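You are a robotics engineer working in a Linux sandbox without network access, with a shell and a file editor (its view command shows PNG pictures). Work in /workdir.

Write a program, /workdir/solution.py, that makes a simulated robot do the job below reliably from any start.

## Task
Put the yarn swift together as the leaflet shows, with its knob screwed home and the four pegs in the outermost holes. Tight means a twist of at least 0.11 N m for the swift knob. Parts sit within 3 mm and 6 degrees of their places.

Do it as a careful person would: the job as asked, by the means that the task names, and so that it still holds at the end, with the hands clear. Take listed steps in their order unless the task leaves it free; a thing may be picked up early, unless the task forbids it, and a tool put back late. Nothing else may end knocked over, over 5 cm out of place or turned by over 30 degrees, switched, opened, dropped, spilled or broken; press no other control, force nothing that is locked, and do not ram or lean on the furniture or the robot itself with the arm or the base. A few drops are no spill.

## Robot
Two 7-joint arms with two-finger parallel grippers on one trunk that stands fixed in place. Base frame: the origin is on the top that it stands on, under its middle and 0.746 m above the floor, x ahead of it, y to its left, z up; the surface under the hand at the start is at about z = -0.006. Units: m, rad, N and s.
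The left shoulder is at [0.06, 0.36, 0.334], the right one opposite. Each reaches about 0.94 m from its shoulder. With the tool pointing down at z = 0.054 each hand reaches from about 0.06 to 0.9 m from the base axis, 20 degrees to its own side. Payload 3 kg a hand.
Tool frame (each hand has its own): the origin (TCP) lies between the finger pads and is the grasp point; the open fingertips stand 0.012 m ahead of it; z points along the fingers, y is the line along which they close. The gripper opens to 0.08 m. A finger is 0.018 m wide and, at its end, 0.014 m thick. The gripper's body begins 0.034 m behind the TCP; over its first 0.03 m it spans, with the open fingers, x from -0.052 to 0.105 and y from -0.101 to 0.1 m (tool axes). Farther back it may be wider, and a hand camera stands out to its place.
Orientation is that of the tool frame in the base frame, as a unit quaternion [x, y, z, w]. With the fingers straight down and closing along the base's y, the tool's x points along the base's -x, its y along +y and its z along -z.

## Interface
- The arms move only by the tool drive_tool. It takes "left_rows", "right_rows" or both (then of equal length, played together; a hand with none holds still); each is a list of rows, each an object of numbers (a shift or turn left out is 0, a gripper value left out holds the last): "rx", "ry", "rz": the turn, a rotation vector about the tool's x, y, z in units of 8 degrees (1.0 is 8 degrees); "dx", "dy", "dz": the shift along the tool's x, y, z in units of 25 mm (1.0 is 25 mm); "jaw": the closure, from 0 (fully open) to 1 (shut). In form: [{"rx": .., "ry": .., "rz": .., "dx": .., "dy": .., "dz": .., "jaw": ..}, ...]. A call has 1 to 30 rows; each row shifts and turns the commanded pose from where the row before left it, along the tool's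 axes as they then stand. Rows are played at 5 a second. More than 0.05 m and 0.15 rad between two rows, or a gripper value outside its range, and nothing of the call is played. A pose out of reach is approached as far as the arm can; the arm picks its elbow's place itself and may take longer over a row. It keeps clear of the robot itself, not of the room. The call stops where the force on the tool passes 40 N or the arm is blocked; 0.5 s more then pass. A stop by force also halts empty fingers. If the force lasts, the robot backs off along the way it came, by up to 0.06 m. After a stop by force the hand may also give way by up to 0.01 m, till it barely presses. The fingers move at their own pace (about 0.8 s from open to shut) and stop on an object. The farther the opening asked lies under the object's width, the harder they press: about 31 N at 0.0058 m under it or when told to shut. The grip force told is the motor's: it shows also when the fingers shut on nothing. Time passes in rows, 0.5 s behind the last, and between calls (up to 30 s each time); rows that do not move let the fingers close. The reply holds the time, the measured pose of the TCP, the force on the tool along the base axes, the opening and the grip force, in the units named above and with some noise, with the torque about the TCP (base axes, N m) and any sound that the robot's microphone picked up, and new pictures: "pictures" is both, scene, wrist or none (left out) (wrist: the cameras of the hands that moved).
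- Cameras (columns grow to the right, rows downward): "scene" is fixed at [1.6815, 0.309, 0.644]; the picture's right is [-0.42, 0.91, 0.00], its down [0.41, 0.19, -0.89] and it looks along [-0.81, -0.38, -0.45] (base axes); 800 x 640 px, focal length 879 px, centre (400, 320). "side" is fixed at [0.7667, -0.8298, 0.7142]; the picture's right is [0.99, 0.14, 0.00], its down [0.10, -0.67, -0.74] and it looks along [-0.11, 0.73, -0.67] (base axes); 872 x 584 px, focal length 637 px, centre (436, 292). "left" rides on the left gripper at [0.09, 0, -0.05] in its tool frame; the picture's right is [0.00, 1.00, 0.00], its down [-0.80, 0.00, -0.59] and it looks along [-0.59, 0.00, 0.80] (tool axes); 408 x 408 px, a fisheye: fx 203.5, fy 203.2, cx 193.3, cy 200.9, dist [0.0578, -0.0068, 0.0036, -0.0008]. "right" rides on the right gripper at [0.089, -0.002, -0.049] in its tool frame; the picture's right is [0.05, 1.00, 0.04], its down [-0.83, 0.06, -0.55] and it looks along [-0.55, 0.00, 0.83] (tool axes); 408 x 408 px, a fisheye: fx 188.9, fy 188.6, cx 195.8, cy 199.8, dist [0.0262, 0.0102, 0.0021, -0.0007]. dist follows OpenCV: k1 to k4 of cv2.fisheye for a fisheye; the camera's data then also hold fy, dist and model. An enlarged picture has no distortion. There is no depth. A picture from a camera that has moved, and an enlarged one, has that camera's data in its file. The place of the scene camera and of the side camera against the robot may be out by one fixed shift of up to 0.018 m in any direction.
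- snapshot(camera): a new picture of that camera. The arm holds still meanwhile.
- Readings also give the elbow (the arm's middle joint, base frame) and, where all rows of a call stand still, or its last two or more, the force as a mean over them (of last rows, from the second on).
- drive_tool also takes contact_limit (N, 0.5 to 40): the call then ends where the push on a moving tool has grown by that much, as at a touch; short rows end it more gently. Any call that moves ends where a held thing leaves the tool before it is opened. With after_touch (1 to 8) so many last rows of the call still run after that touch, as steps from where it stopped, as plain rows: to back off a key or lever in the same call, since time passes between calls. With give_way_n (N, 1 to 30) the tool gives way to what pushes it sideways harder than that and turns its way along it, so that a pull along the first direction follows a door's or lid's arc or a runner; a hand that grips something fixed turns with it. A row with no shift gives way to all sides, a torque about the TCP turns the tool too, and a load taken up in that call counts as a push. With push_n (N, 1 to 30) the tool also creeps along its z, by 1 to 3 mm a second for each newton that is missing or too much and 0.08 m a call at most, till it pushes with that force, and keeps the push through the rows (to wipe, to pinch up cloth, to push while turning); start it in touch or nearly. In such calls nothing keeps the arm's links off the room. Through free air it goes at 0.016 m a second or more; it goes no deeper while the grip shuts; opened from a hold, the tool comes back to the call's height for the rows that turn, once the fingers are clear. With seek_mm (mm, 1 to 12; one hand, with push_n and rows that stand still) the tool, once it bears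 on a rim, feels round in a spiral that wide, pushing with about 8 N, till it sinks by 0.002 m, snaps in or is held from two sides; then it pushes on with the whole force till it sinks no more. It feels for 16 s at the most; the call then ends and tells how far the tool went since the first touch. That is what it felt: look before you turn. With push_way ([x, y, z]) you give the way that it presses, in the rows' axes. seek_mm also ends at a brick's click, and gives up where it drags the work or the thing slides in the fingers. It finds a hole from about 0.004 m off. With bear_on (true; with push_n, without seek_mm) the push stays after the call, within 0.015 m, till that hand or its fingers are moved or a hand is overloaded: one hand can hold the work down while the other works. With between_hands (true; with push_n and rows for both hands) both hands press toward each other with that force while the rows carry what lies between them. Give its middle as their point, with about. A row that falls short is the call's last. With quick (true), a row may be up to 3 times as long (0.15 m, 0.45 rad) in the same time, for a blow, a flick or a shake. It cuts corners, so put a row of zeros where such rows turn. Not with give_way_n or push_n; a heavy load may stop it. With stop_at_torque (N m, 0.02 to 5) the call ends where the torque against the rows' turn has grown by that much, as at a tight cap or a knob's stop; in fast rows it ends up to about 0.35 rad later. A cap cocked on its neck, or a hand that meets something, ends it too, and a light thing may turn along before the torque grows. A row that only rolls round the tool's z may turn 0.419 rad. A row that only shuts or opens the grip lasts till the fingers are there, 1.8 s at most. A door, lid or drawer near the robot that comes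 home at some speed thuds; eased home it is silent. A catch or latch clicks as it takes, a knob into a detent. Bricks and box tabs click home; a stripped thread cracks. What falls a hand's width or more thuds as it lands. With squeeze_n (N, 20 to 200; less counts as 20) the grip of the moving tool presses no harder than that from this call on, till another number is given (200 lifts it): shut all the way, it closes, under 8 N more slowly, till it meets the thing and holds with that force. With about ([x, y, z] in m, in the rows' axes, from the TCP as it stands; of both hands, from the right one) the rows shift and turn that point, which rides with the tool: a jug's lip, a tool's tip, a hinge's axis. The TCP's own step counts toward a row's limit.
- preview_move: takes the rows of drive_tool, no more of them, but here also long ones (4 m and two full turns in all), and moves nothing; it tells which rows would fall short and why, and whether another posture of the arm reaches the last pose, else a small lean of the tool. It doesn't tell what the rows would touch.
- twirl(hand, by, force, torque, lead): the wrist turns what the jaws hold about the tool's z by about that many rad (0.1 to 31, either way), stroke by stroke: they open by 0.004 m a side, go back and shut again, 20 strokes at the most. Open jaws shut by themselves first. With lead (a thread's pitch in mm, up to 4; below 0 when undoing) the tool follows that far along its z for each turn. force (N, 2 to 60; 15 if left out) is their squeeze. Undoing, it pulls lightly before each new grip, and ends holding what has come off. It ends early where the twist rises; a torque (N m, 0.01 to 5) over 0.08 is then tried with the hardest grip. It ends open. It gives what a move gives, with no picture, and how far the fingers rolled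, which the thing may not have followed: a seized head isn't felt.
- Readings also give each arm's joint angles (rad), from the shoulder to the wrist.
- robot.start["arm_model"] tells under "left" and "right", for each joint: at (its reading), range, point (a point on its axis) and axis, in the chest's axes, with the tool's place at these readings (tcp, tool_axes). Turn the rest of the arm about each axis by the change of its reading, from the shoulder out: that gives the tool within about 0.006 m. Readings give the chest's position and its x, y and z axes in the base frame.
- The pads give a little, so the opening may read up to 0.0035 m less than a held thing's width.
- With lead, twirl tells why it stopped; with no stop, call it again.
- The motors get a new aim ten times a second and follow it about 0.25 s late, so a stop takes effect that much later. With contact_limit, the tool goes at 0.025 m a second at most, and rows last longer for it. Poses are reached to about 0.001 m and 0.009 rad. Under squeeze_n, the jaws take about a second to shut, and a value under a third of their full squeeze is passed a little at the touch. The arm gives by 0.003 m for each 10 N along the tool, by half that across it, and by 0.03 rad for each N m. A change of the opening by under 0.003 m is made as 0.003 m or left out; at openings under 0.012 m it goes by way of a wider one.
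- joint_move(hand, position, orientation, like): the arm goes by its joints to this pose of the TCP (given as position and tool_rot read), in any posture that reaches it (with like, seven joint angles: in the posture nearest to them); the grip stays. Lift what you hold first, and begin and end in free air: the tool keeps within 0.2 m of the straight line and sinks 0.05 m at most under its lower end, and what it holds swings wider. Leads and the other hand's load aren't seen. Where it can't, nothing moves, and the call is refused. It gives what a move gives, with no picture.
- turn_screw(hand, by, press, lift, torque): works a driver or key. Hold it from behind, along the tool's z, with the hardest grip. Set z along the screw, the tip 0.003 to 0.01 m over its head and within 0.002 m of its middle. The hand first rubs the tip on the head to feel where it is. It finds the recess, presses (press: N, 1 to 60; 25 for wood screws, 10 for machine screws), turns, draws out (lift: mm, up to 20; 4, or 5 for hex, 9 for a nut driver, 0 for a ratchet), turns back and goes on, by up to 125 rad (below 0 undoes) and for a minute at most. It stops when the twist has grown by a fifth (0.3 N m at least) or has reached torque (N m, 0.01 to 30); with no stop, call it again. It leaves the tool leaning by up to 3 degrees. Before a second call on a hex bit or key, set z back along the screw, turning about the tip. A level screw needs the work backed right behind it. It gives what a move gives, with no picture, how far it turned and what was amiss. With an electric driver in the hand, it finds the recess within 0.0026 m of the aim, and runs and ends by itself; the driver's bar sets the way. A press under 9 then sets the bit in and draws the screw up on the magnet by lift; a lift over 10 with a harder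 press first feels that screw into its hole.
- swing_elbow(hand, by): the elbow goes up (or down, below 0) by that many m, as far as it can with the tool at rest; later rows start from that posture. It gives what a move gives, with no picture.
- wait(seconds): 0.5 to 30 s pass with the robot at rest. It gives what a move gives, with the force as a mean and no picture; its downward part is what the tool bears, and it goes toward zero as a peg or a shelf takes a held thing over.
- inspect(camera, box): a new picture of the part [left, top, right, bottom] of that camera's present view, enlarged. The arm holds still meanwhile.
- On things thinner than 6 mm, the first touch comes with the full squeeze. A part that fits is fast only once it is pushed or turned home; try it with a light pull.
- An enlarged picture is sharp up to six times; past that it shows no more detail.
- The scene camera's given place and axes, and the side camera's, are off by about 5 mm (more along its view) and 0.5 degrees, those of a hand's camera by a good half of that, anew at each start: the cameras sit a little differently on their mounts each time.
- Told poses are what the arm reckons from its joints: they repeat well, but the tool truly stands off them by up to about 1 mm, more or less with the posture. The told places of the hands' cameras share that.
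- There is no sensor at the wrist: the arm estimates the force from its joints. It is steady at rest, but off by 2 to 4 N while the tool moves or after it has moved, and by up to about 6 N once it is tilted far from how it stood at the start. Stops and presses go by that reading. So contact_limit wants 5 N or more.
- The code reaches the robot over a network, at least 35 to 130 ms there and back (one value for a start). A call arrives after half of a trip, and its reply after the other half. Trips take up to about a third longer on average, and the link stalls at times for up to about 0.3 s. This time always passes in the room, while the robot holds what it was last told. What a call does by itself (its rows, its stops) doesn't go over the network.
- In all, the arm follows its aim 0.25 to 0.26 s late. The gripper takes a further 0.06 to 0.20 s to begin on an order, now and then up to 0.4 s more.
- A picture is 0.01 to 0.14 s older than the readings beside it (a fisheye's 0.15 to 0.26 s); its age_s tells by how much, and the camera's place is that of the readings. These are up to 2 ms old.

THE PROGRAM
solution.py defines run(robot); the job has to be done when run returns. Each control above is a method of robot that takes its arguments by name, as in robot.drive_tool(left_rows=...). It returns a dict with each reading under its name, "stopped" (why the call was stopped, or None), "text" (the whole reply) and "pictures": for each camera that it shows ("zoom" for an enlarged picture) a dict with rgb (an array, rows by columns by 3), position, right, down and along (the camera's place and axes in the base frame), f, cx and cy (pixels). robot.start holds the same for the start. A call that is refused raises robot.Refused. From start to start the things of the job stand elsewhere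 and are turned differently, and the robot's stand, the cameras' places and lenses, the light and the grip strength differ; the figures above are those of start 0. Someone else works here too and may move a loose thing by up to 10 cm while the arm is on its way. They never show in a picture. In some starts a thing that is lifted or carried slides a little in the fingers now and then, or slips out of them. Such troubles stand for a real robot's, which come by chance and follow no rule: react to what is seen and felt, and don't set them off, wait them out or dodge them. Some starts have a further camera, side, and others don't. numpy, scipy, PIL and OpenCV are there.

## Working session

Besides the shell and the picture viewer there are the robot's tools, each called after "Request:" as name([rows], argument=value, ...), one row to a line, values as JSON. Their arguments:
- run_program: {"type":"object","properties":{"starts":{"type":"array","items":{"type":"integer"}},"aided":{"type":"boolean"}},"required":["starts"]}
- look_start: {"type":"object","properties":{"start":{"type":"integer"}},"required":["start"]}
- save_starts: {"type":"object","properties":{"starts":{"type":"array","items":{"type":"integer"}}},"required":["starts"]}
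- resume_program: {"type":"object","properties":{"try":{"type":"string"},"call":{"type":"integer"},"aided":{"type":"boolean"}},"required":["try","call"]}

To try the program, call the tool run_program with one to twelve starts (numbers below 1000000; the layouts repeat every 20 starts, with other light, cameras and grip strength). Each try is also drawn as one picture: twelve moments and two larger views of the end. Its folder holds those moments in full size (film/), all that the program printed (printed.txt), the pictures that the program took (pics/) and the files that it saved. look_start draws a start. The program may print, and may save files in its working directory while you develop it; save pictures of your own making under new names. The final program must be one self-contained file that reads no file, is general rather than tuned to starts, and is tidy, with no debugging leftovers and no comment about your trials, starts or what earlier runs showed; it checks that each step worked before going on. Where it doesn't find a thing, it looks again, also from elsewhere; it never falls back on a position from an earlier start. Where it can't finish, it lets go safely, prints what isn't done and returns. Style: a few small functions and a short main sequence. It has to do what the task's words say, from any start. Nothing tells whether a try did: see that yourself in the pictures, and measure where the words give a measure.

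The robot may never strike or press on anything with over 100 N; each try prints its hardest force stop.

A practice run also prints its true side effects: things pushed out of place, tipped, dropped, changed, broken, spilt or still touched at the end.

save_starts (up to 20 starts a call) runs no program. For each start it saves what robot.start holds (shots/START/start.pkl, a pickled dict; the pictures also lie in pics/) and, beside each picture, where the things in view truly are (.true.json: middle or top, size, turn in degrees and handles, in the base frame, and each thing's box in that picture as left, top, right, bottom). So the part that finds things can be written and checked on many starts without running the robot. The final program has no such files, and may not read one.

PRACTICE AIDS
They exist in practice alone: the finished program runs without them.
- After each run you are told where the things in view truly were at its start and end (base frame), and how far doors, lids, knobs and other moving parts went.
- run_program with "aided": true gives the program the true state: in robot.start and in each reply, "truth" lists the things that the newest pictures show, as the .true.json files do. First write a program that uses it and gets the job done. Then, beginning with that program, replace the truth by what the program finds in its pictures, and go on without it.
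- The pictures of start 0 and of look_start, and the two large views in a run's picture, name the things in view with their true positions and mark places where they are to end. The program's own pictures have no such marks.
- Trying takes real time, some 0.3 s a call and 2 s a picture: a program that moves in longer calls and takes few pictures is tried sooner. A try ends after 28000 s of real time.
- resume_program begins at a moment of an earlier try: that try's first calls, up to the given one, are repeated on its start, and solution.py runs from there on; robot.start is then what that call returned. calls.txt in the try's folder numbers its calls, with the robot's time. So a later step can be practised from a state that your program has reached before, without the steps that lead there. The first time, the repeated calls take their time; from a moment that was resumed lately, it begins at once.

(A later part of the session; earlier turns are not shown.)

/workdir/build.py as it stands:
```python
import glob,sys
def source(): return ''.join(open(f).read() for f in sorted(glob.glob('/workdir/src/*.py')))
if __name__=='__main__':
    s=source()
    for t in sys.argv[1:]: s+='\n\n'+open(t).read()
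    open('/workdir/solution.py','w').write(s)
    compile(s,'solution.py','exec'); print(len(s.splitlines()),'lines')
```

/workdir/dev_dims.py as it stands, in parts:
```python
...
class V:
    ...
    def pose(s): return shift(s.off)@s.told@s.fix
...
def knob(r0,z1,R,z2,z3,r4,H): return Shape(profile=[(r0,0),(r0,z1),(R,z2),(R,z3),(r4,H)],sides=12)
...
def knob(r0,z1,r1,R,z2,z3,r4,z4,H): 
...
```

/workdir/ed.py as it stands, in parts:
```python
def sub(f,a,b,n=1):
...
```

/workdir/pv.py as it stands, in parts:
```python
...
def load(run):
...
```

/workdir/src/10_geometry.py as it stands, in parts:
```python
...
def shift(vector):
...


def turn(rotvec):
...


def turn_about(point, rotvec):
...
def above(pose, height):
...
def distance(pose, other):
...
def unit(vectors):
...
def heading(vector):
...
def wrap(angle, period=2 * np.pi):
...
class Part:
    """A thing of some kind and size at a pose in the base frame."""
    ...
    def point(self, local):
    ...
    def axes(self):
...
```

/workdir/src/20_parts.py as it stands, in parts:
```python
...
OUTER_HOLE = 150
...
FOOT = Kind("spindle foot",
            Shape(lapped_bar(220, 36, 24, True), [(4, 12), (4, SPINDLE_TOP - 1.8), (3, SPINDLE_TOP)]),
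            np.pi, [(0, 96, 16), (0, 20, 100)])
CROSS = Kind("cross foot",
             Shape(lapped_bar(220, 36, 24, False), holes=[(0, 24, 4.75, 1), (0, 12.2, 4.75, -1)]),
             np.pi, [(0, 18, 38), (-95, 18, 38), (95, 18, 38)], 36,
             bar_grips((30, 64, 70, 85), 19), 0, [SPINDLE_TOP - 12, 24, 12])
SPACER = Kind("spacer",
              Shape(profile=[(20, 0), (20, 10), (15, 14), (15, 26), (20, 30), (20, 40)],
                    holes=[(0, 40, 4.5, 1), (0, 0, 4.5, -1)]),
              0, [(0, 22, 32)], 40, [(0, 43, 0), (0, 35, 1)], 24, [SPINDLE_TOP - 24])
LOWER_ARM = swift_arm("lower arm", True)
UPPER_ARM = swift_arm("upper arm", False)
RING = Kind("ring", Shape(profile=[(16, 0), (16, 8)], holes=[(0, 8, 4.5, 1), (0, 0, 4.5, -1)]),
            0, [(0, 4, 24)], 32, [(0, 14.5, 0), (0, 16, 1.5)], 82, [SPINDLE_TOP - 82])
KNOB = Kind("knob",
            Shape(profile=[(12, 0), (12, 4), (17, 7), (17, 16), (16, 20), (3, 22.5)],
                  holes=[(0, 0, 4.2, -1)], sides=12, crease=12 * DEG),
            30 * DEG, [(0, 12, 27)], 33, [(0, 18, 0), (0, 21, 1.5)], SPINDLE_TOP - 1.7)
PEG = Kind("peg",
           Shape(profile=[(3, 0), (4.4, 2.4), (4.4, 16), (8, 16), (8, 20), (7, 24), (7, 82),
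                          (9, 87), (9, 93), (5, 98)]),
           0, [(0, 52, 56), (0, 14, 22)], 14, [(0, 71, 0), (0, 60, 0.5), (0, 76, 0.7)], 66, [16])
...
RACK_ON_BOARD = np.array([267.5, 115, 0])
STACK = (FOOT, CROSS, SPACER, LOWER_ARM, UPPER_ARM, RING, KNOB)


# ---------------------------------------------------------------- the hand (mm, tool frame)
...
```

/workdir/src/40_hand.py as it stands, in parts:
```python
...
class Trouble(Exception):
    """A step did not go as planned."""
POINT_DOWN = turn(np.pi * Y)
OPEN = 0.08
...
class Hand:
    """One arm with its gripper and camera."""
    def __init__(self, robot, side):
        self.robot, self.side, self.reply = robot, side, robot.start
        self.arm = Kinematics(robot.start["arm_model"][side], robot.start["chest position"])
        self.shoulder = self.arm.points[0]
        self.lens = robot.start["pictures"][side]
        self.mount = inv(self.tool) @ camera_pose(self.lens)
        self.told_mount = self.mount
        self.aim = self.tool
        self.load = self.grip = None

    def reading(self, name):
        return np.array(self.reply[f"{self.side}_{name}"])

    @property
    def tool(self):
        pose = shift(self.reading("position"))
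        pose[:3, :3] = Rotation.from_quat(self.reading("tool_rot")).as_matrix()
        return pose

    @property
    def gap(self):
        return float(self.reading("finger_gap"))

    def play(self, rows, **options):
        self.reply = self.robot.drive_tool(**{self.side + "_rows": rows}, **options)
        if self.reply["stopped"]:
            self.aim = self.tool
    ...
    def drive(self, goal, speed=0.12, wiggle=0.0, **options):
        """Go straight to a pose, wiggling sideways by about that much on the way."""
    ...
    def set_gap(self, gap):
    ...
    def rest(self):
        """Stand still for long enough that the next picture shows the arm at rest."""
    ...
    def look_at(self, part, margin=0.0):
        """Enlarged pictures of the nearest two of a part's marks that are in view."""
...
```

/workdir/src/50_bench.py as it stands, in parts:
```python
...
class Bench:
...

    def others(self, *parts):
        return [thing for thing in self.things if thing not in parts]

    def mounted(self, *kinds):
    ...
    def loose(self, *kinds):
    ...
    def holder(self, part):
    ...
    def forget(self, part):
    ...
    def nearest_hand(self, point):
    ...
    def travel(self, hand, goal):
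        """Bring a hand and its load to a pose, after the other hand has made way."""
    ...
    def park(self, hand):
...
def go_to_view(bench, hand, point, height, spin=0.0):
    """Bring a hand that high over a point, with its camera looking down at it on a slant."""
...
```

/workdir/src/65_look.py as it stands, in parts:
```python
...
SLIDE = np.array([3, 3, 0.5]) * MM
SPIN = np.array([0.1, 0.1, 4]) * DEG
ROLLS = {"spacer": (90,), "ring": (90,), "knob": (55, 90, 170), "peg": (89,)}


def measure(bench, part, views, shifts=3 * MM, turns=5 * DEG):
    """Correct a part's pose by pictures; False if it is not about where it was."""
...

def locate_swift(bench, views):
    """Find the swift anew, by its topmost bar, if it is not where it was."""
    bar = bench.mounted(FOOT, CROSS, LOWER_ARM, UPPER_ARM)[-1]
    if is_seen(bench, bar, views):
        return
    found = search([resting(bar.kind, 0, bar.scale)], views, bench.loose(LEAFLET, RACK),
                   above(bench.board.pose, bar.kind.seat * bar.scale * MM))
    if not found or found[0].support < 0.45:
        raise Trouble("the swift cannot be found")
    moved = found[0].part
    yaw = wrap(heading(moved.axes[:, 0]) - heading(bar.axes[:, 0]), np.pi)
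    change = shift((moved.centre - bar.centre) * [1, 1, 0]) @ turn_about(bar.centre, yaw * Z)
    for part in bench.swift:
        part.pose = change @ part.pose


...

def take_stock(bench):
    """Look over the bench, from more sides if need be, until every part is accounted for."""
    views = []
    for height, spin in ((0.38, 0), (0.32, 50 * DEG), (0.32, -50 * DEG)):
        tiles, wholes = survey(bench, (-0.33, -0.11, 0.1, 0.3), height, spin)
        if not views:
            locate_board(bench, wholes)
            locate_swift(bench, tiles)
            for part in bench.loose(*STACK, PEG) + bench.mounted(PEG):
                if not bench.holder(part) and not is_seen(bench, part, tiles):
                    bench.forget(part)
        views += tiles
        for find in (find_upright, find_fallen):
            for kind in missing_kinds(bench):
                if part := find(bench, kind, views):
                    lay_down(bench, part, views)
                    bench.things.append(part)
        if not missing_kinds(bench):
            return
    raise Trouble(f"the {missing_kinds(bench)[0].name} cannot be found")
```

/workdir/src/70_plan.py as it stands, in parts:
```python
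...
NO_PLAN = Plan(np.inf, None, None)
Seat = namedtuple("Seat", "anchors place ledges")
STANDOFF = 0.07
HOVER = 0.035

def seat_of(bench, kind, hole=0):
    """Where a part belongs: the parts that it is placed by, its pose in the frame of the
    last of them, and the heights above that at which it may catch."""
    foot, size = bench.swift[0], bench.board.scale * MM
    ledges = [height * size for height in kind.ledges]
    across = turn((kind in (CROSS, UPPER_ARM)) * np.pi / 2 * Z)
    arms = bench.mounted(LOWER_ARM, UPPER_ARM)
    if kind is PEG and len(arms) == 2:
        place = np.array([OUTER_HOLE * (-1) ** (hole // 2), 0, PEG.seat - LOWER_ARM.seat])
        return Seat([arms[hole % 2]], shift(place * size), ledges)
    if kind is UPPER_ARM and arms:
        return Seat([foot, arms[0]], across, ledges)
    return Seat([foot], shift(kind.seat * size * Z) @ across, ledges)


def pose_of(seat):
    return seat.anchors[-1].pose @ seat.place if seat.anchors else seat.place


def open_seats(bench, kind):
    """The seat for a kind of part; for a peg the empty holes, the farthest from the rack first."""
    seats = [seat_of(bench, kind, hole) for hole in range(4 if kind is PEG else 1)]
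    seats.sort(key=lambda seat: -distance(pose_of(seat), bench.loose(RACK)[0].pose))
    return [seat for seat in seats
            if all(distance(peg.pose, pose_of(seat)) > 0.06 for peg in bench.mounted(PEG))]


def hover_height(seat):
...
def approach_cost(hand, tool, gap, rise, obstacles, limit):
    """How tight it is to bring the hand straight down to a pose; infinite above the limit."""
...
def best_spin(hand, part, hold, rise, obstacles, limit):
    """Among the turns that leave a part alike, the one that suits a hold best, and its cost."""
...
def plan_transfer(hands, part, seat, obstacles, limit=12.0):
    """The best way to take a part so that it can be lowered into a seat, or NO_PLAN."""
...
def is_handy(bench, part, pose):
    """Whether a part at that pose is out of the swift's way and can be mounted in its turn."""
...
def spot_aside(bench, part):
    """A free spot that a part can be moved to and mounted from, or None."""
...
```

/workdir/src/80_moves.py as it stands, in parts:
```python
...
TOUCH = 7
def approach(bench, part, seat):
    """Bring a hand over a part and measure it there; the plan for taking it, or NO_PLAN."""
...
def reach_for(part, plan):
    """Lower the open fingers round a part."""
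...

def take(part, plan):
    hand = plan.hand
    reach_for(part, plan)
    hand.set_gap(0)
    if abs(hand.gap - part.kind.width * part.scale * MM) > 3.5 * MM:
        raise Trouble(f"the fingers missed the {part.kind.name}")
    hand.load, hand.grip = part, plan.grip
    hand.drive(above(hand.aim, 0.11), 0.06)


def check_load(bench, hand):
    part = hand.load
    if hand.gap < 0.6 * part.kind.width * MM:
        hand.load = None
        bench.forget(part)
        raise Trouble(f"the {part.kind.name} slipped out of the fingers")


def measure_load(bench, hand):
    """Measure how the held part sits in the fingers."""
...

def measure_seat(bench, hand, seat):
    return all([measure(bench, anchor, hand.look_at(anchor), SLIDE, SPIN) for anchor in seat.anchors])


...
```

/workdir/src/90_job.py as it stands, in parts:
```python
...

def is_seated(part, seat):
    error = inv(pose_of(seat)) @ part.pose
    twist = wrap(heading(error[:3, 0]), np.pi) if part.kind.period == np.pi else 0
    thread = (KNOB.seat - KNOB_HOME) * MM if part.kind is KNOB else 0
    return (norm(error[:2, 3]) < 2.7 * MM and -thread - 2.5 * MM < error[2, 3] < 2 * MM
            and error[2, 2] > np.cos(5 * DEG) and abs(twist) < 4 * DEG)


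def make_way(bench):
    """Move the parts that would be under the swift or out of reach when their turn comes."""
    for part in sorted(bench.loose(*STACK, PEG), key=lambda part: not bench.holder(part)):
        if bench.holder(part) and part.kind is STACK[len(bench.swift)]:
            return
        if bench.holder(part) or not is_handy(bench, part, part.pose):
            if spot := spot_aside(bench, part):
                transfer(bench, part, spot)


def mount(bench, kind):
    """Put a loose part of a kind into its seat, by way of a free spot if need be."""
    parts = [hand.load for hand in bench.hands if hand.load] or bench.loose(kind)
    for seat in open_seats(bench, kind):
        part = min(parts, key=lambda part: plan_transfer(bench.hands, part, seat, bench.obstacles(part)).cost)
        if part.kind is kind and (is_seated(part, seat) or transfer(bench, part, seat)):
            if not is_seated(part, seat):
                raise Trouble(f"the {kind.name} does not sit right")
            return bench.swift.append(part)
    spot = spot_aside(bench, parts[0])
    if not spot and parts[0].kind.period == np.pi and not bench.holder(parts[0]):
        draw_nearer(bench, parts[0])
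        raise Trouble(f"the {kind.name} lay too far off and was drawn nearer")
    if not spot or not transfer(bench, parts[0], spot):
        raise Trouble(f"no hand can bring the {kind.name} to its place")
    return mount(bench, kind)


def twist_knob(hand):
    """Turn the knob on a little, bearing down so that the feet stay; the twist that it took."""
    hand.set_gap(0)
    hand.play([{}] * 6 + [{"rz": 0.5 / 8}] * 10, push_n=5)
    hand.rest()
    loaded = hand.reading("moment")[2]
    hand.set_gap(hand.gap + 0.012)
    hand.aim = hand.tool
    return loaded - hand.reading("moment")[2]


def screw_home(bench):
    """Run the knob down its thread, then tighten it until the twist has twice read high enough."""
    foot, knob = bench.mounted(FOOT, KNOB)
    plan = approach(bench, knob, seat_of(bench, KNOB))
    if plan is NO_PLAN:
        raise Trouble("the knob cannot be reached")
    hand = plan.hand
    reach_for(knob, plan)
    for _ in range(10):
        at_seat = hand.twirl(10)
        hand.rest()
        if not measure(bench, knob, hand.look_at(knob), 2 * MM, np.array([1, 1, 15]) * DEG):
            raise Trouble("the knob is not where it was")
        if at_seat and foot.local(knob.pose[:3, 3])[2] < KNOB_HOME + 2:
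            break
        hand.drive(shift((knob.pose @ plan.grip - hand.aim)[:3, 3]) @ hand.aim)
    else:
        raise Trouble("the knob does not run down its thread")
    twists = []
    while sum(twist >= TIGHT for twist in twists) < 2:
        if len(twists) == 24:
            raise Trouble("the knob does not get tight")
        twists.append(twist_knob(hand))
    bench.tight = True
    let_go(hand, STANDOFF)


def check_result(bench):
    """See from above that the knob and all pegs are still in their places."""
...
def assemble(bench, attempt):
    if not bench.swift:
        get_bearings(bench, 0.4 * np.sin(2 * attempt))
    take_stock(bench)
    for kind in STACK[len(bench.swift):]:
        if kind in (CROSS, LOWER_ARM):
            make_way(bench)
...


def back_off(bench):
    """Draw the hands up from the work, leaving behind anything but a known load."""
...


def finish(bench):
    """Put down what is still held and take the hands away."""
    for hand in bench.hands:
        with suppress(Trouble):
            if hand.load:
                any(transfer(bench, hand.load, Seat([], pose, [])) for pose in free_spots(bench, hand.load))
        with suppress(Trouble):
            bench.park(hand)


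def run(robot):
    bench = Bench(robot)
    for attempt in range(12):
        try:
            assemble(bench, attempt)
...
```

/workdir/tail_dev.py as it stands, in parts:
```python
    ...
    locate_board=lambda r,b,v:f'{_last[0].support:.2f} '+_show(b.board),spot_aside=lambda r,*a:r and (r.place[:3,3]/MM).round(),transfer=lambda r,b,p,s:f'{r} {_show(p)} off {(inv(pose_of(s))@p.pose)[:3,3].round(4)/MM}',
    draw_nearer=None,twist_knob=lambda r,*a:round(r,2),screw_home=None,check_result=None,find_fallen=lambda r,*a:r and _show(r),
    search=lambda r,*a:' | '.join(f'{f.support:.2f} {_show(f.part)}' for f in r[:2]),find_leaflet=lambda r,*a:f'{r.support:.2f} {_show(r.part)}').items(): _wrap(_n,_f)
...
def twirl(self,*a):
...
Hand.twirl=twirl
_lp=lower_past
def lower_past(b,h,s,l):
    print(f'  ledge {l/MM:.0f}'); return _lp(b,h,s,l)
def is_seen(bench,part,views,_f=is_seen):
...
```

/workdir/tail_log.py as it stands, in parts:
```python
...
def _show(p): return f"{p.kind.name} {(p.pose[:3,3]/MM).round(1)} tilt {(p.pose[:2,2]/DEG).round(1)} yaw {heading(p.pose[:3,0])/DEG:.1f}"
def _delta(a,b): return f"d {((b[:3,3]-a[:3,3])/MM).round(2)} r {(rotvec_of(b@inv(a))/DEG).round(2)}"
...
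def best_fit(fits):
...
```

```bash
cd /workdir && cat ed.py && cat > /tmp/e.py <<'E'
import sys; sys.path.insert(0,'/workdir')
from ed import *
f='src/70_plan.py'
sub(f,'Seat = namedtuple("Seat", "anchors place ledges")','Seat = namedtuple("Seat", "place anchor ledges", defaults=(None, ()))')
s=open(f).read()
a=s.index('def seat_of'); b=s.index('def open_seats')
s=s[:a]+'''def seat_of(bench, kind, hole=0):
    """Where a part belongs: its pose in the frame of the part that it is placed by, and the
    heights above that at which it may catch."""
    foot, size = bench.swift[0], bench.board.scale * MM
    ledges = [height * size for height in kind.ledges]
    across = turn((kind in (CROSS, UPPER_ARM)) * np.pi / 2 * Z)
    arms = bench.mounted(LOWER_ARM, UPPER_ARM)
    if kind is PEG and len(arms) == 2:
        place = np.array([OUTER_HOLE * (-1) ** (hole // 2), 0, PEG.seat - LOWER_ARM.seat])
        return Seat(shift(place * size), arms[hole % 2], ledges)
    if kind is UPPER_ARM and arms:
        return Seat(across, arms[0], ledges)
    return Seat(shift(kind.seat * size * Z) @ across, foot, ledges)


def pose_of(seat):
    return seat.anchor.pose @ seat.place if seat.anchor else seat.place


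'''+s[b:]
s=s.replace('seat.anchors','seat.anchor').replace('Seat([], pose, [])','Seat(pose)')
open(f,'w').write(s)

f='src/80_moves.py'
s=open(f).read()
a=s.index('def take('); b=s.index('def check_load')
s=s[:a]+'''def take(part, plan):
    hand = plan.hand
    reach_for(part, plan)
    hand.set_gap(0)
    if abs(hand.gap - part.kind.width * part.scale * MM) > 3.5 * MM:
        raise Trouble(f"the fingers missed the {part.kind.name}")
    hand.load, hand.grip, hand.source = part, plan.grip, part.pose


'''+s[b:]
a=s.index('def measure_seat')
s=s[:a]+'''def measure_swift(bench, hand, part, turns=SPIN):
    """Measure one part of the swift, and move the others along with it."""
    before = part.at(part.pose)
    if not measure(bench, part, hand.look_at(part), SLIDE, turns):
        return False
    swivels = part.kind in (LOWER_ARM, UPPER_ARM)
    for other in bench.swift:
        if other is not part:
            turning = part.kind is FOOT or swivels and other.kind in (LOWER_ARM, UPPER_ARM, PEG)
            other.pose = level_move(before, part, turning) @ other.pose
    return True


def tool_at_seat(hand, seat):
    """The nearest tool pose at which the load is in its seat."""
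    period = hand.load.kind.period
    twist = heading((inv(pose_of(seat)) @ hand.load.pose)[:3, 0])
    return pose_of(seat) @ turn((twist - wrap(twist, period) if period else twist) * Z) @ hand.grip


def carry(bench, hand, seat):
    """Lift the load, bring it over a seat, and measure both there."""
    part, height = hand.load, hover_height(seat)
    if distance(part.pose, hand.source) < 0.01:
        hand.drive(above(hand.aim, 0.11), 0.06)
    check_load(bench, hand)
    cost, spin = best_spin(hand, part.at(pose_of(seat)), hand.grip, height, bench.obstacles(part), np.inf)
    if cost == np.inf:
        raise Trouble(f"the {part.kind.name} cannot be put there as it is held")
    hover = above(pose_of(seat) @ spin @ hand.grip, height)
    if part.kind in BARS and seat.anchor:
        hover = hover @ shift(0.045 * np.sign(hover[:3, 1] @ (hand.shoulder - hover[:3, 3])) * Y)
    bench.travel(hand, hover)
    measure_load(bench, hand)
    if seat.anchor and not measure_swift(bench, hand, seat.anchor):
        raise Trouble("the swift is not where it was")
    hand.drive(above(tool_at_seat(hand, seat), height - 0.015))


def wiggle_past(hand, seat, ledge, misses):
    goal = tool_at_seat(hand, seat)
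    hand.drive(above(goal, ledge + 3 * MM), 0.025, contact_limit=TOUCH)
    hand.drive(above(goal, max(ledge - 4 * MM, 0)), 0.002, (0.7 + 0.3 * misses) * MM, contact_limit=TOUCH)


def lower_past(bench, hand, seat, ledge):
    """Lower the load past a height at which it may catch, and try anew while it does."""
    for misses in range(6):
        wiggle_past(hand, seat, ledge, misses)
        measure_load(bench, hand)
        if hand.load.pose[2, 3] - pose_of(seat)[2, 3] < max(ledge - 2 * MM, 1.3 * MM):
            return
        hand.drive(above(hand.aim, 4 * MM))
        hand.rest()
        measure_swift(bench, hand, seat.anchor)
    raise Trouble(f"the {hand.load.kind.name} keeps catching")


def twist_down(hand, seat, depth):
    """Twist a peg to and fro down its snug hole. As the arms tip under it, the hand goes
    that far past the seat and comes back."""
    goal, hole = tool_at_seat(hand, seat), pose_of(seat)[:3, 3]
    heights = np.arange(hand.aim[2, 3] - goal[2, 3], -depth, -0.3 * MM)
    hand.follow([turn_about(hole, 10 * DEG * np.sin(row * np.pi / 4) * Z) @ above(goal, height)
                 for row, height in enumerate(heights)], contact_limit=10)
    hand.drive(above(goal, max(hand.aim[2, 3] - goal[2, 3], 0)), 0.01)
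    hand.rest()


def press_home(bench, hand, seat):
    """Press a peg in until the camera sees its shoulder on the arm."""
    peg, mouth = hand.load, seat.ledges[0]
    wiggle_past(hand, seat, mouth, 0)
    for misses in range(4):
        twist_down(hand, seat, (12 + 2 * misses) * peg.scale * MM)
        check_load(bench, hand)
        views, tipped = hand.look_at(peg), seat.anchor.at(seat.anchor.pose)
        measure(bench, peg, views)
        hand.grip = inv(peg.pose) @ views[0].tool
        tipped = best_fit(fit(tipped, views, [peg], reach * MM) for reach in (2, 4, 8)).part
        proud = (inv(tipped.pose @ seat.place) @ peg.pose)[2, 3]
        if proud < 1.5 * MM:
            return
        if proud > mouth - 2 * MM:
            hand.drive(above(tool_at_seat(hand, seat), mouth + 0.01), 0.02)
            raise Trouble("the peg missed its hole")


def put_in(bench, hand, seat):
    if not seat.anchor:
        hand.drive(tool_at_seat(hand, seat), 0.012, contact_limit=TOUCH)
        hand.rest()
    elif hand.load.kind is PEG:
        press_home(bench, hand, seat)
    else:
        for ledge in (*seat.ledges, 0):
            lower_past(bench, hand, seat, ledge)
        if hand.load.kind is KNOB:
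            hand.twirl(7)


def let_go(hand, rise):
    hand.set_gap(hand.gap + 0.012)
    hand.load = None
    hand.drive(above(hand.aim, rise), 0.08)
    hand.rest()


def is_stuck(part, seat):
    return part.kind is PEG and distance(part.pose, pose_of(seat)) < 0.014


def transfer(bench, part, seat):
    """Take a part, put it in a seat and measure it there; False if that is out of reach."""
    plan = approach(bench, part, seat)
    if plan is NO_PLAN:
        return False
    hand = plan.hand
    if not hand.load:
        take(part, plan)
    if not is_stuck(part, seat):
        carry(bench, hand, seat)
    put_in(bench, hand, seat)
    let_go(hand, max(hover_height(seat), STANDOFF))
    if seat.anchor:
        measure_swift(bench, hand, seat.anchor)
    if not measure(bench, part, hand.look_at(part), turns=TWIRLED if part.kind is KNOB else 5 * DEG):
        bench.forget(part)
        raise Trouble(f"the {part.kind.name} did not stay where it was put")
    return True


def draw_nearer(bench, bar):
    """Hook an open finger behind the end of a bar that lies too far off, and pull it in."""
    def way(hand, x, yaw, pitch):
        tool = shift(bar.point([x, 0, 19])) @ turn((heading(bar.axes[:, 0]) + yaw * DEG) * Z)
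        tool = tool @ turn(pitch * DEG * Y) @ POINT_DOWN
        return tool, shift(0.045 * unit((hand.shoulder - tool[:3, 3]) * [1, 1, 0])) @ tool

    def cost(option):
        return sum(approach_cost(option[0], tool, OPEN, HOVER, obstacles, np.inf) for tool in way(*option))

    end, obstacles = bar.shape.bounds[1, 0] - 22, bench.obstacles(bar)
    best = min(itertools.product(bench.hands, (-end, end), (-140, -40, 40, 140), range(-40, 41, 5)), key=cost)
    hand = best[0]
    if cost(best) == np.inf:
        raise Trouble(f"no hand can get at the {bar.kind.name}")
    bench.travel(hand, above(way(*best)[0], STANDOFF))
    hand.set_gap(OPEN)
    if measure(bench, bar, hand.look_at(bar, 0.008)):
        all(hand.drive(tool, 0.025, contact_limit=TOUCH) for tool in way(*best))
        let_go(hand, STANDOFF)
    bench.forget(bar)
'''
open(f,'w').write(s)

f='src/40_hand.py'
sub(f,'self.load = self.grip = None','self.load = self.grip = self.source = None')
f='src/20_parts.py'
sub(f,'STACK = (FOOT, CROSS, SPACER, LOWER_ARM, UPPER_ARM, RING, KNOB)\n','STACK = (FOOT, CROSS, SPACER, LOWER_ARM, UPPER_ARM, RING, KNOB)\nBARS = (FOOT, CROSS, LOWER_ARM, UPPER_ARM)\n')
f='src/65_look.py'
sub(f,'SPIN = np.array([0.1, 0.1, 4]) * DEG\n','SPIN = np.array([0.1, 0.1, 4]) * DEG\nTWIRLED = np.array([1, 1, 15]) * DEG\n')
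sub(f,'''    moved = found[0].part
    yaw = wrap(heading(moved.axes[:, 0]) - heading(bar.axes[:, 0]), np.pi)
    change = shift((moved.centre - bar.centre) * [1, 1, 0]) @ turn_about(bar.centre, yaw * Z)
''','''    change = level_move(bar, found[0].part)
''')
sub(f,'''def locate_swift(''','''def level_move(before, after, turning=True):
    """The move in the plane of the board that takes a part from one pose to another."""
    yaw = turning * wrap(heading(after.axes[:, 0]) - heading(before.axes[:, 0]), np.pi)
    return shift((after.centre - before.centre) * [1, 1, 0]) @ turn_about(before.centre, yaw * Z)


def locate_swift(''')
sub(f,'bench.mounted(FOOT, CROSS, LOWER_ARM, UPPER_ARM)[-1]','bench.mounted(*BARS)[-1]')
sub(f,'''def take_stock(''','''def find_on_swift(bench, kind, _):
    """Look closely for a part that is due next, in its seat or caught above it."""
    for seat in open_seats(bench, kind) if kind is bench.due else ():
        guesses = [Part(kind, above(pose_of(seat), height), bench.board.scale) for height in (0, *seat.ledges)]
        hand = bench.nearest_hand(guesses[0].centre)
        go_to_view(bench, hand, guesses[0].centre, 0.17)
        views = hand.look_at(guesses[0], 0.02)
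        found = best_fit(fit(guess, views, bench.things, turns=turns)
                         for guess in guesses for turns in (SPIN, TWIRLED))
        if found.support > 0.65:
            return found.part
    return None


def take_stock(''')
sub(f,'(find_upright, find_fallen)','(find_upright, find_on_swift, find_fallen)')
f='src/50_bench.py'
sub(f,'''    def others(self''','''    @property
    def due(self):
        """The kind of part that is to be mounted next."""
        return (*STACK[len(self.swift):], PEG)[0]

    def others(self''')

f='src/90_job.py'
s=open(f).read()
a=s.index('def is_seated'); b=s.index('def twist_knob')
s=s[:a]+'''def is_seated(part, seat):
    error = inv(pose_of(seat)) @ part.pose
    if part.kind is KNOB:
        return norm(error[:2, 3]) < 5 * MM and abs(error[2, 3]) < 12 * MM
    twist = wrap(heading(error[:3, 0]), np.pi) if part.kind in BARS else 0
    return (norm(error[:2, 3]) < 2.7 * MM and -3 * MM < error[2, 3] < 2.3 * MM
            and error[2, 2] > np.cos(4 * DEG) and abs(twist) < 4 * DEG)


def make_way(bench):
    """Move the parts that would be under the swift or out of reach when their turn comes."""
    for part in sorted(bench.loose(*STACK, PEG), key=lambda part: not bench.holder(part)):
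        if part.kind is bench.due:
            if bench.holder(part):
                return
        elif bench.holder(part) or not is_handy(bench, part, part.pose):
            if spot := spot_aside(bench, part):
                transfer(bench, part, spot)


def mount_next(bench):
    """Put the part that is due into its seat, or else to where it is easier to take."""
    def effort(part, seat):
        return 0 if is_stuck(part, seat) else plan_transfer(bench.hands, part, seat, bench.obstacles(part)).cost

    kind, seats = bench.due, open_seats(bench, bench.due)
    parts = [hand.load for hand in bench.hands if hand.load] or bench.loose(kind)
    for seat in sorted(seats, key=lambda seat: not any(is_stuck(part, seat) for part in parts)):
        part = min(parts, key=lambda part: effort(part, seat))
        if part.kind is kind and (is_seated(part, seat) or transfer(bench, part, seat)):
            if not is_seated(part, seat):
                raise Trouble(f"the {kind.name} does not sit right")
            return bench.swift.append(part)
    spot = spot_aside(bench, parts[0])
    if not spot and parts[0].kind in BARS and not bench.holder(parts[0]):
        draw_nearer(bench, parts[0])
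        take_stock(bench)
    elif not spot or not transfer(bench, parts[0], spot):
        raise Trouble(f"no hand can bring the {kind.name} to its place")


'''+s[b:]
s=s.replace('''        if not measure(bench, knob, hand.look_at(knob), 2 * MM, np.array([1, 1, 15]) * DEG):
            raise''','''        knob.pose = above(knob.pose, hand.tool[2, 3] - (knob.pose @ plan.grip)[2, 3])
        if not measure_swift(bench, hand, knob, TWIRLED):
            raise''')
s=s.replace('''    bench.tight = True
    let_go(hand, STANDOFF)
''','''    bench.tight = True
    let_go(hand, STANDOFF)
    measure_swift(bench, hand, foot)
''')
a=s.index('    for kind in STACK[len(bench.swift):]:\n        if kind in (CROSS'); b=s.index('def back_off')
s=s[:a]+'''    for _ in range(25):
        if bench.due is PEG and not bench.tight:
            screw_home(bench)
        if not bench.loose(bench.due):
            return check_result(bench)
        if bench.due in (CROSS, LOWER_ARM):
            make_way(bench)
        mount_next(bench)
    raise Trouble(f"the {bench.due.name} gets no nearer to its place")


'''+s[b:]
a=s.index('def finish'); b=s.index('def run(')
s=s[:a]+'''def finish(bench):
    """Put back what is still held, or else set it down below, and take the hands away."""
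    for hand in bench.hands:
        with suppress(Trouble):
            if hand.load:
                transfer(bench, hand.load, Seat(hand.source))
        with suppress(Trouble):
            bench.park(hand)
        if hand.load:
            hand.drive(above(hand.aim, -hand.aim[2, 3]), 0.025, contact_limit=TOUCH)
            let_go(hand, 0.25)


'''+s[b:]
open(f,'w').write(s)
f='tail_dev.py'
sub(f,"_lp=lower_past\ndef lower_past(b,h,s,l):\n    print(f'  ledge {l/MM:.0f}'); return _lp(b,h,s,l)","""def wiggle_past(h,s,l,m,_f=wiggle_past):
    print(f'  ledge {l/MM:.0f} miss {m}'); return _f(h,s,l,m)
def follow(self,poses,_f=Hand.follow,**k):
    r=_f(self,poses,**k)
    if k.get('contact_limit')==10: print(f"  t{self.reply['time_s']} press {r} {_delta(poses[-1],self.tool)} F {self.reading('wrist_force')} {self.reply['stopped'] or ''}")
    return r
Hand.follow=follow""")
sub(f,"draw_nearer=None,","draw_nearer=None,press_home=lambda r,b,h,s:f'{_last[0].support:.2f} {_show(_last[0].part)} off {(inv(_last[0].part.pose@s.place)@h.load.pose)[:3,3].round(4)/MM}',find_on_swift=lambda r,*a:r and _show(r),")
E
python /tmp/e.py && python build.py tail_log.py tail_dev.py && python -m pyflakes solution.py 2>/dev/null | grep -v redefinition | head; grep -n 'anchors\|measure_seat\|period == np.pi' src/*.py
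```

```text
def sub(f,a,b,n=1):
    s=open(f).read(); assert s.count(a)>=1,(f,a); assert n==0 or s.count(a)==1,('many',f,a); open(f,'w').write(s.replace(a,b))
def between(f,a,b,new):
    s=open(f).read(); i=s.index(a); j=s.index(b,i+1) if b else len(s); open(f,'w').write(s[:i]+new+s[j:])
1725 lines
```

```bash
cd /workdir && cat > /tmp/e.py <<'E'
import sys; sys.path.insert(0,'/workdir')
from ed import *
f='src/90_job.py'
sub(f,'''        if part.kind is bench.due:
            if bench.holder(part):
                return
        elif bench.holder''','''        if bench.holder(part) and part.kind is bench.due:
            return
        if bench.holder''')
sub(f,'''        knob.pose = above(knob.pose, hand.tool[2, 3] - (knob.pose @ plan.grip)[2, 3])
        if not measure_swift(bench, hand, knob, TWIRLED):''','''        if not measure_swift(bench, hand, knob, 2 * MM, TWIRLED):''')
f='src/80_moves.py'
sub(f,'def measure_swift(bench, hand, part, turns=SPIN):','def measure_swift(bench, hand, part, shifts=SLIDE, turns=SPIN):')
sub(f,'hand.look_at(part), SLIDE, turns)','hand.look_at(part), shifts, turns)')
E
python /tmp/e.py && python build.py tail_log.py tail_dev.py && python -c "
import importlib.util as u; s=u.spec_from_file_location('s','solution.py'); m=u.module_from_spec(s); s.loader.exec_module(m); print('ok')"
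```

```text
1723 lines
ok
```

Request:
run_program(starts=[1,4,14], aided=true)

```text
start 1: the program ran to its end; ended at 13065 s after 10355 calls; force stops 0; side effects: none; picture: runs/025_start1/film.png
truly, at the start (base frame, m): cross foot middle [0.527, -0.37, 0.004], turned 77.0 degrees; turned spacer middle [0.754, -0.308, 0.02], turned -99.0 degrees; swift arm middle [0.824, -0.385, 0.009], turned -103.0 degrees; swift arm middle [0.907, 0.101, 0.009], turned -91.0 degrees; nylon ring middle [0.706, -0.355, 0.004], turned 56.0 degrees; skein peg middle [0.671, 0.112, 0.049], turned 88.0 degrees; skein peg middle [0.705, 0.156, 0.051], turned -54.0 degrees; skein peg middle [0.714, 0.199, 0.051], turned 78.0 degrees; skein peg middle [0.7, 0.248, 0.049], turned -28.0 degrees; swift knob middle [0.808, -0.023, 0.012], turned 155.0 degrees; spindle foot middle [0.733, -0.096, 0.05], turned 78.0 degrees; yarn swift leaflet middle [0.392, -0.115, 0.125], turned 88.0 degrees; green project board middle [0.767, -0.103, 0.005], turned 78.0 degrees
truly, at the end (base frame, m): cross foot middle [0.733, -0.095, 0.012], turned -12.0 degrees; turned spacer middle [0.734, -0.096, 0.044], turned -120.0 degrees; swift arm middle [0.733, -0.096, 0.072], turned -102.0 degrees; swift arm middle [0.894, 0.094, 0.009], turned -84.0 degrees; nylon ring middle [0.706, -0.355, 0.004], turned 56.0 degrees; skein peg middle [0.671, 0.112, 0.049], turned 88.0 degrees; skein peg middle [0.705, 0.156, 0.051], turned -54.0 degrees; skein peg middle [0.714, 0.199, 0.051], turned 78.0 degrees; skein peg middle [0.7, 0.248, 0.049], turned -28.0 degrees; swift knob middle [0.617, -0.399, 0.012], turned -57.0 degrees; teal t-shirt middle [0.297, 0.384, 0.02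], its own corners (two of the hem, then the upper outer ends) [[0.355, 0.353, -0.006], [0.344, 0.445, -0.006], [0.32, 0.477, -0.006], [0.323, 0.295, -0.006]], the middle of its top edge [0.203, 0.425, -0.006], 20% lying open

start 4: the program ran to its end; ended at 957 s after 585 calls; force stops 0; side effects: none; picture: runs/025_start4/film.png
truly, at the start (base frame, m): cross foot middle [0.489, -0.16, 0.011], turned -105.0 degrees; turned spacer middle [0.737, -0.284, 0.015], turned -97.0 degrees; swift arm middle [0.479, -0.361, 0.008], turned -164.0 degrees; swift arm middle [0.843, 0.042, 0.008], turned -109.0 degrees; nylon ring middle [0.704, -0.35, -0.004], turned 124.0 degrees; skein peg middle [0.661, 0.14, 0.049], turned 146.0 degrees; skein peg middle [0.662, 0.188, 0.047], turned -46.0 degrees; skein peg middle [0.705, 0.214, 0.049], turned -74.0 degrees; skein peg middle [0.727, 0.251, 0.049], turned 60.0 degrees; swift knob middle [0.699, 0.104, 0.011], turned 173.0 degrees; spindle foot middle [0.63, -0.064, 0.048], turned 60.0 degrees; green project board middle [0.659, -0.081, 0.004], turned 60.0 degrees; yarn swift leaflet middle [0.311, 0.077, 0.125], turned 76.0 degrees
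truly, at the end (base frame, m): cross foot middle [0.63, -0.063, 0.011], turned -34.0 degrees; turned spacer middle [0.631, -0.063, 0.042], turned -83.0 degrees; swift arm middle [0.63, -0.063, 0.07], turned -125.0 degrees; swift arm middle [0.63, -0.064, 0.07], turned -35.0 degrees; nylon ring middle [0.63, -0.064, 0.082], turned -150.0 degrees; skein peg middle [0.548, -0.181, 0.11], turned 130.0 degrees; skein peg middle [0.747, -0.146, 0.11], turned 22.0 degrees; skein peg middle [0.712, 0.055, 0.11], turned -74.0 degrees; skein peg middle [0.511, 0.019, 0.11], turned -94.0 degrees; swift knob middle [0.63, -0.063, 0.098], turned -166.0 degrees; teal t-shirt middle [0.37, 0.531, 0.02], its own corners (two of the hem, then the upper outer ends) [[0.415, 0.483, -0.006], [0.434, 0.573, -0.006], [0.422, 0.612, -0.007], [0.366, 0.438, -0.007]], the middle of its top edge [0.294, 0.6, -0.006], 20% lying open

start 14: the program ran to its end; ended at 989 s after 627 calls; force stops 0; side effects: none; picture: runs/025_start14/film.png
truly, at the start (base frame, m): cross foot middle [0.394, -0.165, 0.008], turned 75.0 degrees; turned spacer middle [0.449, -0.296, 0.017], turned -131.0 degrees; swift arm middle [0.58, -0.269, 0.007], turned -119.0 degrees; swift arm middle [0.814, -0.008, 0.007], turned -128.0 degrees; nylon ring middle [0.441, -0.403, 0.003], turned -165.0 degrees; skein peg middle [0.675, 0.098, 0.046], turned 53.0 degrees; skein peg middle [0.699, 0.132, 0.046], turned 53.0 degrees; skein peg middle [0.724, 0.165, 0.046], turned 53.0 degrees; skein peg middle [0.749, 0.199, 0.046], turned 47.0 degrees; swift knob middle [0.716, 0.04, 0.01], turned 131.0 degrees; spindle foot middle [0.623, -0.095, 0.046], turned 53.0 degrees; green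 project board middle [0.649, -0.114, 0.004], turned 53.0 degrees; yarn swift leaflet middle [0.325, 0.053, 0.124], turned 51.0 degrees
truly, at the end (base frame, m): cross foot middle [0.623, -0.094, 0.01], turned 131.0 degrees; turned spacer middle [0.623, -0.094, 0.04], turned -39.0 degrees; swift arm middle [0.624, -0.094, 0.067], turned -138.0 degrees; swift arm middle [0.623, -0.094, 0.067], turned 132.0 degrees; nylon ring middle [0.623, -0.094, 0.079], turned 166.0 degrees; skein peg middle [0.715, -0.198, 0.106], turned 57.0 degrees; skein peg middle [0.53, 0.01, 0.106], turned 57.0 degrees; skein peg middle [0.52, -0.186, 0.106], turned 87.0 degrees; skein peg middle [0.728, -0.001, 0.106], turned 20.0 degrees; swift knob middle [0.623, -0.094, 0.094], turned 143.0 degrees; teal t-shirt middle [0.427, 0.526, 0.019], its own corners (two of the hem, then the upper outer ends) [[0.467, 0.474, -0.007], [0.496, 0.561, -0.007], [0.488, 0.6, -0.007], [0.414, 0.434, -0.007]], the middle of its top edge [0.36, 0.602, -0.007], 20% lying open
```

```bash
cd /workdir; grep -n -e 'Looking again' runs/025_start1/printed.txt | head -4; grep -n -m2 -A12 '>> draw_nearer' runs/025_start1/printed.txt | cut -c1-220; grep -c draw_nearer runs/025_start1/printed.txt; du -sh runs; df -h . | tail -1
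```

```text
92:Looking again, as the fingers met something beside the cross foot.
960:Looking again, as the upper arm gets no nearer to its place.
1814:Looking again, as the upper arm gets no nearer to its place.
2668:Looking again, as the upper arm gets no nearer to its place.
238:>> draw_nearer upper arm
239-  t351.5 jump right [ 370. -540.  380.] yaw -0 lean 0 gap 41.3 dq 0.01
240-  t355.3 jump left [910. 243.  87.] yaw 129 lean 40 gap 80.0 dq 0.03
241-  t356.1 gap 80.0 -> 80.0 grip 0.0 F [0.9 0.4 0.3] 
242-  #27 measure True 0.97 upper arm [907.7 100.6  -1.1] tilt [-1.1 -0.2] yaw 89.3 d [-0.36 -0.69  0.18] r [ 0.2  -1.11  0.05]
243-  t360.0 drive left True [909. 242.  18.] d [-0.25  0.17 -0.28] r [-0.    0.17 -0.02] F [1.7 1.  0.6] gap 80.0  
244-  t362.6 drive left True [864. 248.  18.] d [-0.08  0.16  0.32] r [-0.07  0.03 -0.05] F [1.9 0.5 0.3] gap 80.0  
245-  t363.3 gap 92.0 -> 80.0 grip 0.1 F [1.9 0.2 0.1] 
246-  t364.9 drive left True [864. 248.  88.] d [-0.28  0.28  0.14] r [-0.    0.17  0.03] F [ 2.4 -0.3  0.2] gap 80.0  
247->> take_stock
248-  t369.6 jump left [370. 540. 380.] yaw -0 lean 0 gap 80.0 dq 0.00
249-  t372.1 jump right [ 616. -418.  379.] yaw -6 lean 0 gap 41.3 dq 0.04
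250-  t374.3 gap 80.0 -> 80.0 grip 0.0 F [ 0.  -1.3 -0.3] 
--
273:>> draw_nearer upper arm
274-  t404.1 jump left [899. 240.  87.] yaw -48 lean 25 gap 80.0 dq 0.03
275-  t404.8 gap 80.0 -> 80.0 grip 0.1 F [ 1.9 -0.4 -0.2] 
276-  #28 measure True 0.97 upper arm [903.1  97.   -1. ] tilt [-0.  -0.1] yaw 91.7 d [ 0.02 -1.65  0.36] r [ 0.08 -0.03  0.  ]
277-  t408.6 drive left True [899. 238.  18.] d [0.45 0.29 1.  ] r [-0.19  0.27 -0.02] F [ 1.8 -0.5  0.7] gap 80.0  
278-  t411.1 drive left True [854. 245.  18.] d [0.08 0.22 0.2 ] r [-0.18  0.02  0.02] F [ 0.9 -1.3 -0.1] gap 80.0  
279-  t411.9 gap 92.0 -> 80.0 grip 0.1 F [ 0.8 -1.3 -0.1] 
280-  t413.5 drive left True [854. 245.  88.] d [0.49 0.68 0.47] r [-0.13  0.12  0.01] F [1.5 0.3 0.3] gap 80.0  
281->> take_stock
282-  t417.9 jump left [370. 540. 380.] yaw -0 lean 0 gap 80.0 dq 0.02
283-  t420.5 jump right [ 617. -418.  379.] yaw -6 lean 0 gap 80.0 dq 0.05
284-  t423.2 jump right [ 663. -229.  379.] yaw 12 lean 0 gap 80.0 dq 0.03
285-  t427.0 jump right [713. -42. 379.] yaw 26 lean 0 gap 80.0 dq 0.06
272
2.4G	runs
/dev/vda        252G  4.0G   78G   5% /
```

```bash
cd /workdir && for s in 4 14; do grep -e 'Looking again' -e CRASH -e '<< transfer' -e '<< press' -e ' press ' -e 'miss [1-9]' -e 'measure False' -e 'twist_knob 0' -e seen -e 'The swift' runs/025_start$s/printed.txt | cut -c1-170; done
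```

```text
  seen True spindle foot 0.85
<< transfer True knob [ 590.8 -414.1   -0.4] tilt [ 0. -0.] yaw 59.3 off [ 0.4  0.4 -0.1] cpu 0.8
<< transfer True cross foot [629.4 -63.7  -0.9] tilt [0.  0.1] yaw 149.8 off [-0.4 -0.2 -0.1] cpu 2.4
<< transfer True spacer [630.8 -64.6  23.3] tilt [-0. -0.] yaw 75.1 off [0.  0.2 0.7] cpu 2.1
<< transfer True lower arm [630.9 -64.2  61.2] tilt [0.1 0. ] yaw -120.4 off [-0.2  0.   0.5] cpu 1.8
<< transfer True upper arm [631.8 -64.1  60.6] tilt [-0.  -0.1] yaw 149.5 off [0.4 0.7 0.1] cpu 2.2
<< transfer True ring [630.8 -63.9  78.6] tilt [0. 0.] yaw 149.5 off [-0.2 -0.   0.6] cpu 1.4
<< transfer True knob [629.6 -63.9  93.4] tilt [0.1 0.1] yaw 84.2 off [ 0.1 -0.1 -1.4] cpu 1.1
<< twist_knob 0.09 cpu 0.0
<< twist_knob 0.14 cpu 0.0
<< twist_knob 0.13 cpu 0.0
<< twist_knob 0.09 cpu 0.0
<< twist_knob 0.32 cpu 0.0
<< twist_knob 0.37 cpu 0.0
Looking again, as there is no clear way for the left hand.
  seen True upper arm 0.95
  seen True peg 0.93
  seen True peg 0.92
  seen True peg 0.89
  seen True peg 0.75
  t781.2 press True d [-0.14 -0.35  2.55] r [ 0.14 -0.25 -0.1 ] F [-0.1 -1.2  4.8] 
<< press_home 0.93 lower arm [630.2 -63.   60. ] tilt [-0.  -0.2] yaw -124.9 off [-0.1  0.   0.6] cpu 0.4
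<< transfer True peg [ 548.2 -180.9   61.7] tilt [-0.2 -0.1] yaw 40.1 off [ 0.5  0.4 -0.3] cpu 2.0
  t837.7 press True d [ 0.74 -0.25  2.52] r [0.19 0.08 0.42] F [-1.8  0.7  5. ] 
<< press_home 0.72 upper arm [630.3 -62.5  61.2] tilt [ 0.2 -1. ] yaw 145.6 off [-1.5  1.5  1.3] cpu 0.3
<< transfer True peg [ 748.4 -145.4   62.3] tilt [-0.7  1.4] yaw 130.1 off [-0.9  0.7 -0.4] cpu 2.3
  t891.9 press True d [ 0.06 -0.36  1.97] r [ 0.04 -0.05  0.17] F [-2.1  1.   5.4] 
<< press_home 0.93 upper arm [629.4 -61.8  60.8] tilt [-0.1  0.1] yaw 145.1 off [-0.1 -0.   0.4] cpu 0.3
<< transfer True peg [512.   20.5  61.7] tilt [-0.5 -0.1] yaw -94.4 off [-0.2  0.4 -1.1] cpu 2.1
  t938.1 press True d [ 0.92 -0.16  2.99] r [-0.25 -0.12  0.13] F [-1.1  0.4  6.5] 
<< press_home 0.86 lower arm [629.8 -62.4  60.5] tilt [0.1 0.6] yaw -125.1 off [-0.2 -0.3  0.7] cpu 0.3
<< transfer True peg [712.4  54.6  61.7] tilt [ 0.  -0.5] yaw 55.0 off [ 0.1  0.1 -0.4] cpu 1.6
  seen True knob 0.74
  seen True peg 0.89
  seen True peg 0.95
  seen True peg 0.82
  seen True peg 0.98
The swift is assembled, with its knob tight and four pegs in the outer holes.
  seen True spindle foot 0.82
Looking again, as the fingers missed the lower arm.
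  seen True spindle foot 0.82
  seen True cross foot 0.92
  seen False lower arm 0.01
  seen True upper arm 0.9
  seen True spacer 0.87
  seen True ring 0.81
  seen True knob 0.72
  seen True peg 0.88
  seen True peg 0.83
  seen True peg 0.87
  seen True peg 0.85
<< transfer True upper arm [ 505.  -257.6   -1.8] tilt [ 0.1 -0.1] yaw 83.2 off [ 0.4 -0.3  0.1] cpu 1.1
<< transfer True knob [ 573.6 -258.8   -1.4] tilt [ 0.1 -0.1] yaw 143.4 off [0.6 0.2 0.5] cpu 0.8
<< transfer True cross foot [622.8 -94.4  -1.5] tilt [ 0.1 -0. ] yaw 143.4 off [0.  0.  0.3] cpu 2.6
<< transfer True spacer [623.7 -95.3  20.8] tilt [-0.  0.] yaw 158.1 off [-0.1 -0.4  0.1] cpu 2.9
<< transfer True lower arm [623.1 -94.3  57.7] tilt [ 0.2 -0.3] yaw 53.5 off [ 0.4  0.6 -0. ] cpu 1.6
<< transfer True upper arm [623.2 -94.5  57.8] tilt [ 0.1 -0.1] yaw 145.7 off [-0.1 -0.2  0.2] cpu 2.0
<< transfer True ring [623.3 -94.6  74.1] tilt [-0.4 -0.2] yaw 38.6 off [ 0.   0.3 -0.2] cpu 1.6
<< transfer False knob [ 573.6 -258.8   -1.4] tilt [ 0.1 -0.1] yaw 143.4 off [-161.5  -57.4  -92.1] cpu 0.2
<< transfer True knob [ 571.7 -308.1   -1.3] tilt [ 0. -0.] yaw -158.4 off [-0.1  0.3  0.5] cpu 0.7
<< transfer True knob [623.9 -94.9  88.9] tilt [-0.1 -0.1] yaw 161.5 off [ 0.2 -2.8 -1.8] cpu 1.1
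<< twist_knob 0.1 cpu 0.0
<< twist_knob 0.12 cpu 0.0
<< twist_knob 0.14 cpu 0.0
<< twist_knob 0.15 cpu 0.0
<< twist_knob 0.21 cpu 0.0
  t821.3 press True d [-0.14 -0.69  3.22] r [ 0.26 -0.24  0.03] F [-1.7 -1.8  4.9] 
<< press_home 0.92 lower arm [623.3 -93.9  57. ] tilt [-0.1  0.3] yaw 41.7 off [0.4 0.5 0.5] cpu 0.4
<< transfer True peg [ 519.3 -186.8   58.5] tilt [-0.2 -0.2] yaw 86.9 off [-0.4 -0.5 -0.9] cpu 1.8
  t873.6 press True d [0.6  0.   2.39] r [ 0.09 -0.03 -0.16] F [0.9 0.6 4.6] 
<< press_home 0.90 upper arm [623.1 -93.   57.8] tilt [-0.1 -0.7] yaw 131.4 off [0.  0.4 0.9] cpu 0.3
<< transfer True peg [ 715.3 -197.3   58.5] tilt [-0.1 -0.2] yaw 56.8 off [ 0.2 -0.6 -0.8] cpu 2.0
  t922.8 press True d [0.47 0.1  2.47] r [-0.11 -0.07  0.2 ] F [-1.8  1.3  5. ] 
<< press_home 0.88 upper arm [623.3 -93.8  57.4] tilt [0.2 0. ] yaw 131.1 off [-0.1  0.1  0.3] cpu 0.3
<< transfer True peg [531.7  10.6  59. ] tilt [-0.3  0.3] yaw 56.6 off [-0.6  0.4 -0.8] cpu 2.0
  t968.3 press True d [0.28 0.08 3.12] r [-0.22 -0.07 -0.07] F [-0.8 -0.4  6.6] 
<< press_home 0.90 lower arm [623.1 -94.5  57.2] tilt [-0.2  0.1] yaw 41.7 off [0.1 0.1 0.3] cpu 0.3
<< transfer True peg [727.1  -2.1  58.6] tilt [ 0.3 -0. ] yaw 25.9 off [-0.2 -0.5 -1. ] cpu 1.8
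  seen True knob 0.67
  seen True peg 0.84
  seen True peg 0.93
  seen True peg 0.87
  seen True peg 0.95
The swift is assembled, with its knob tight and four pegs in the outer holes.
```

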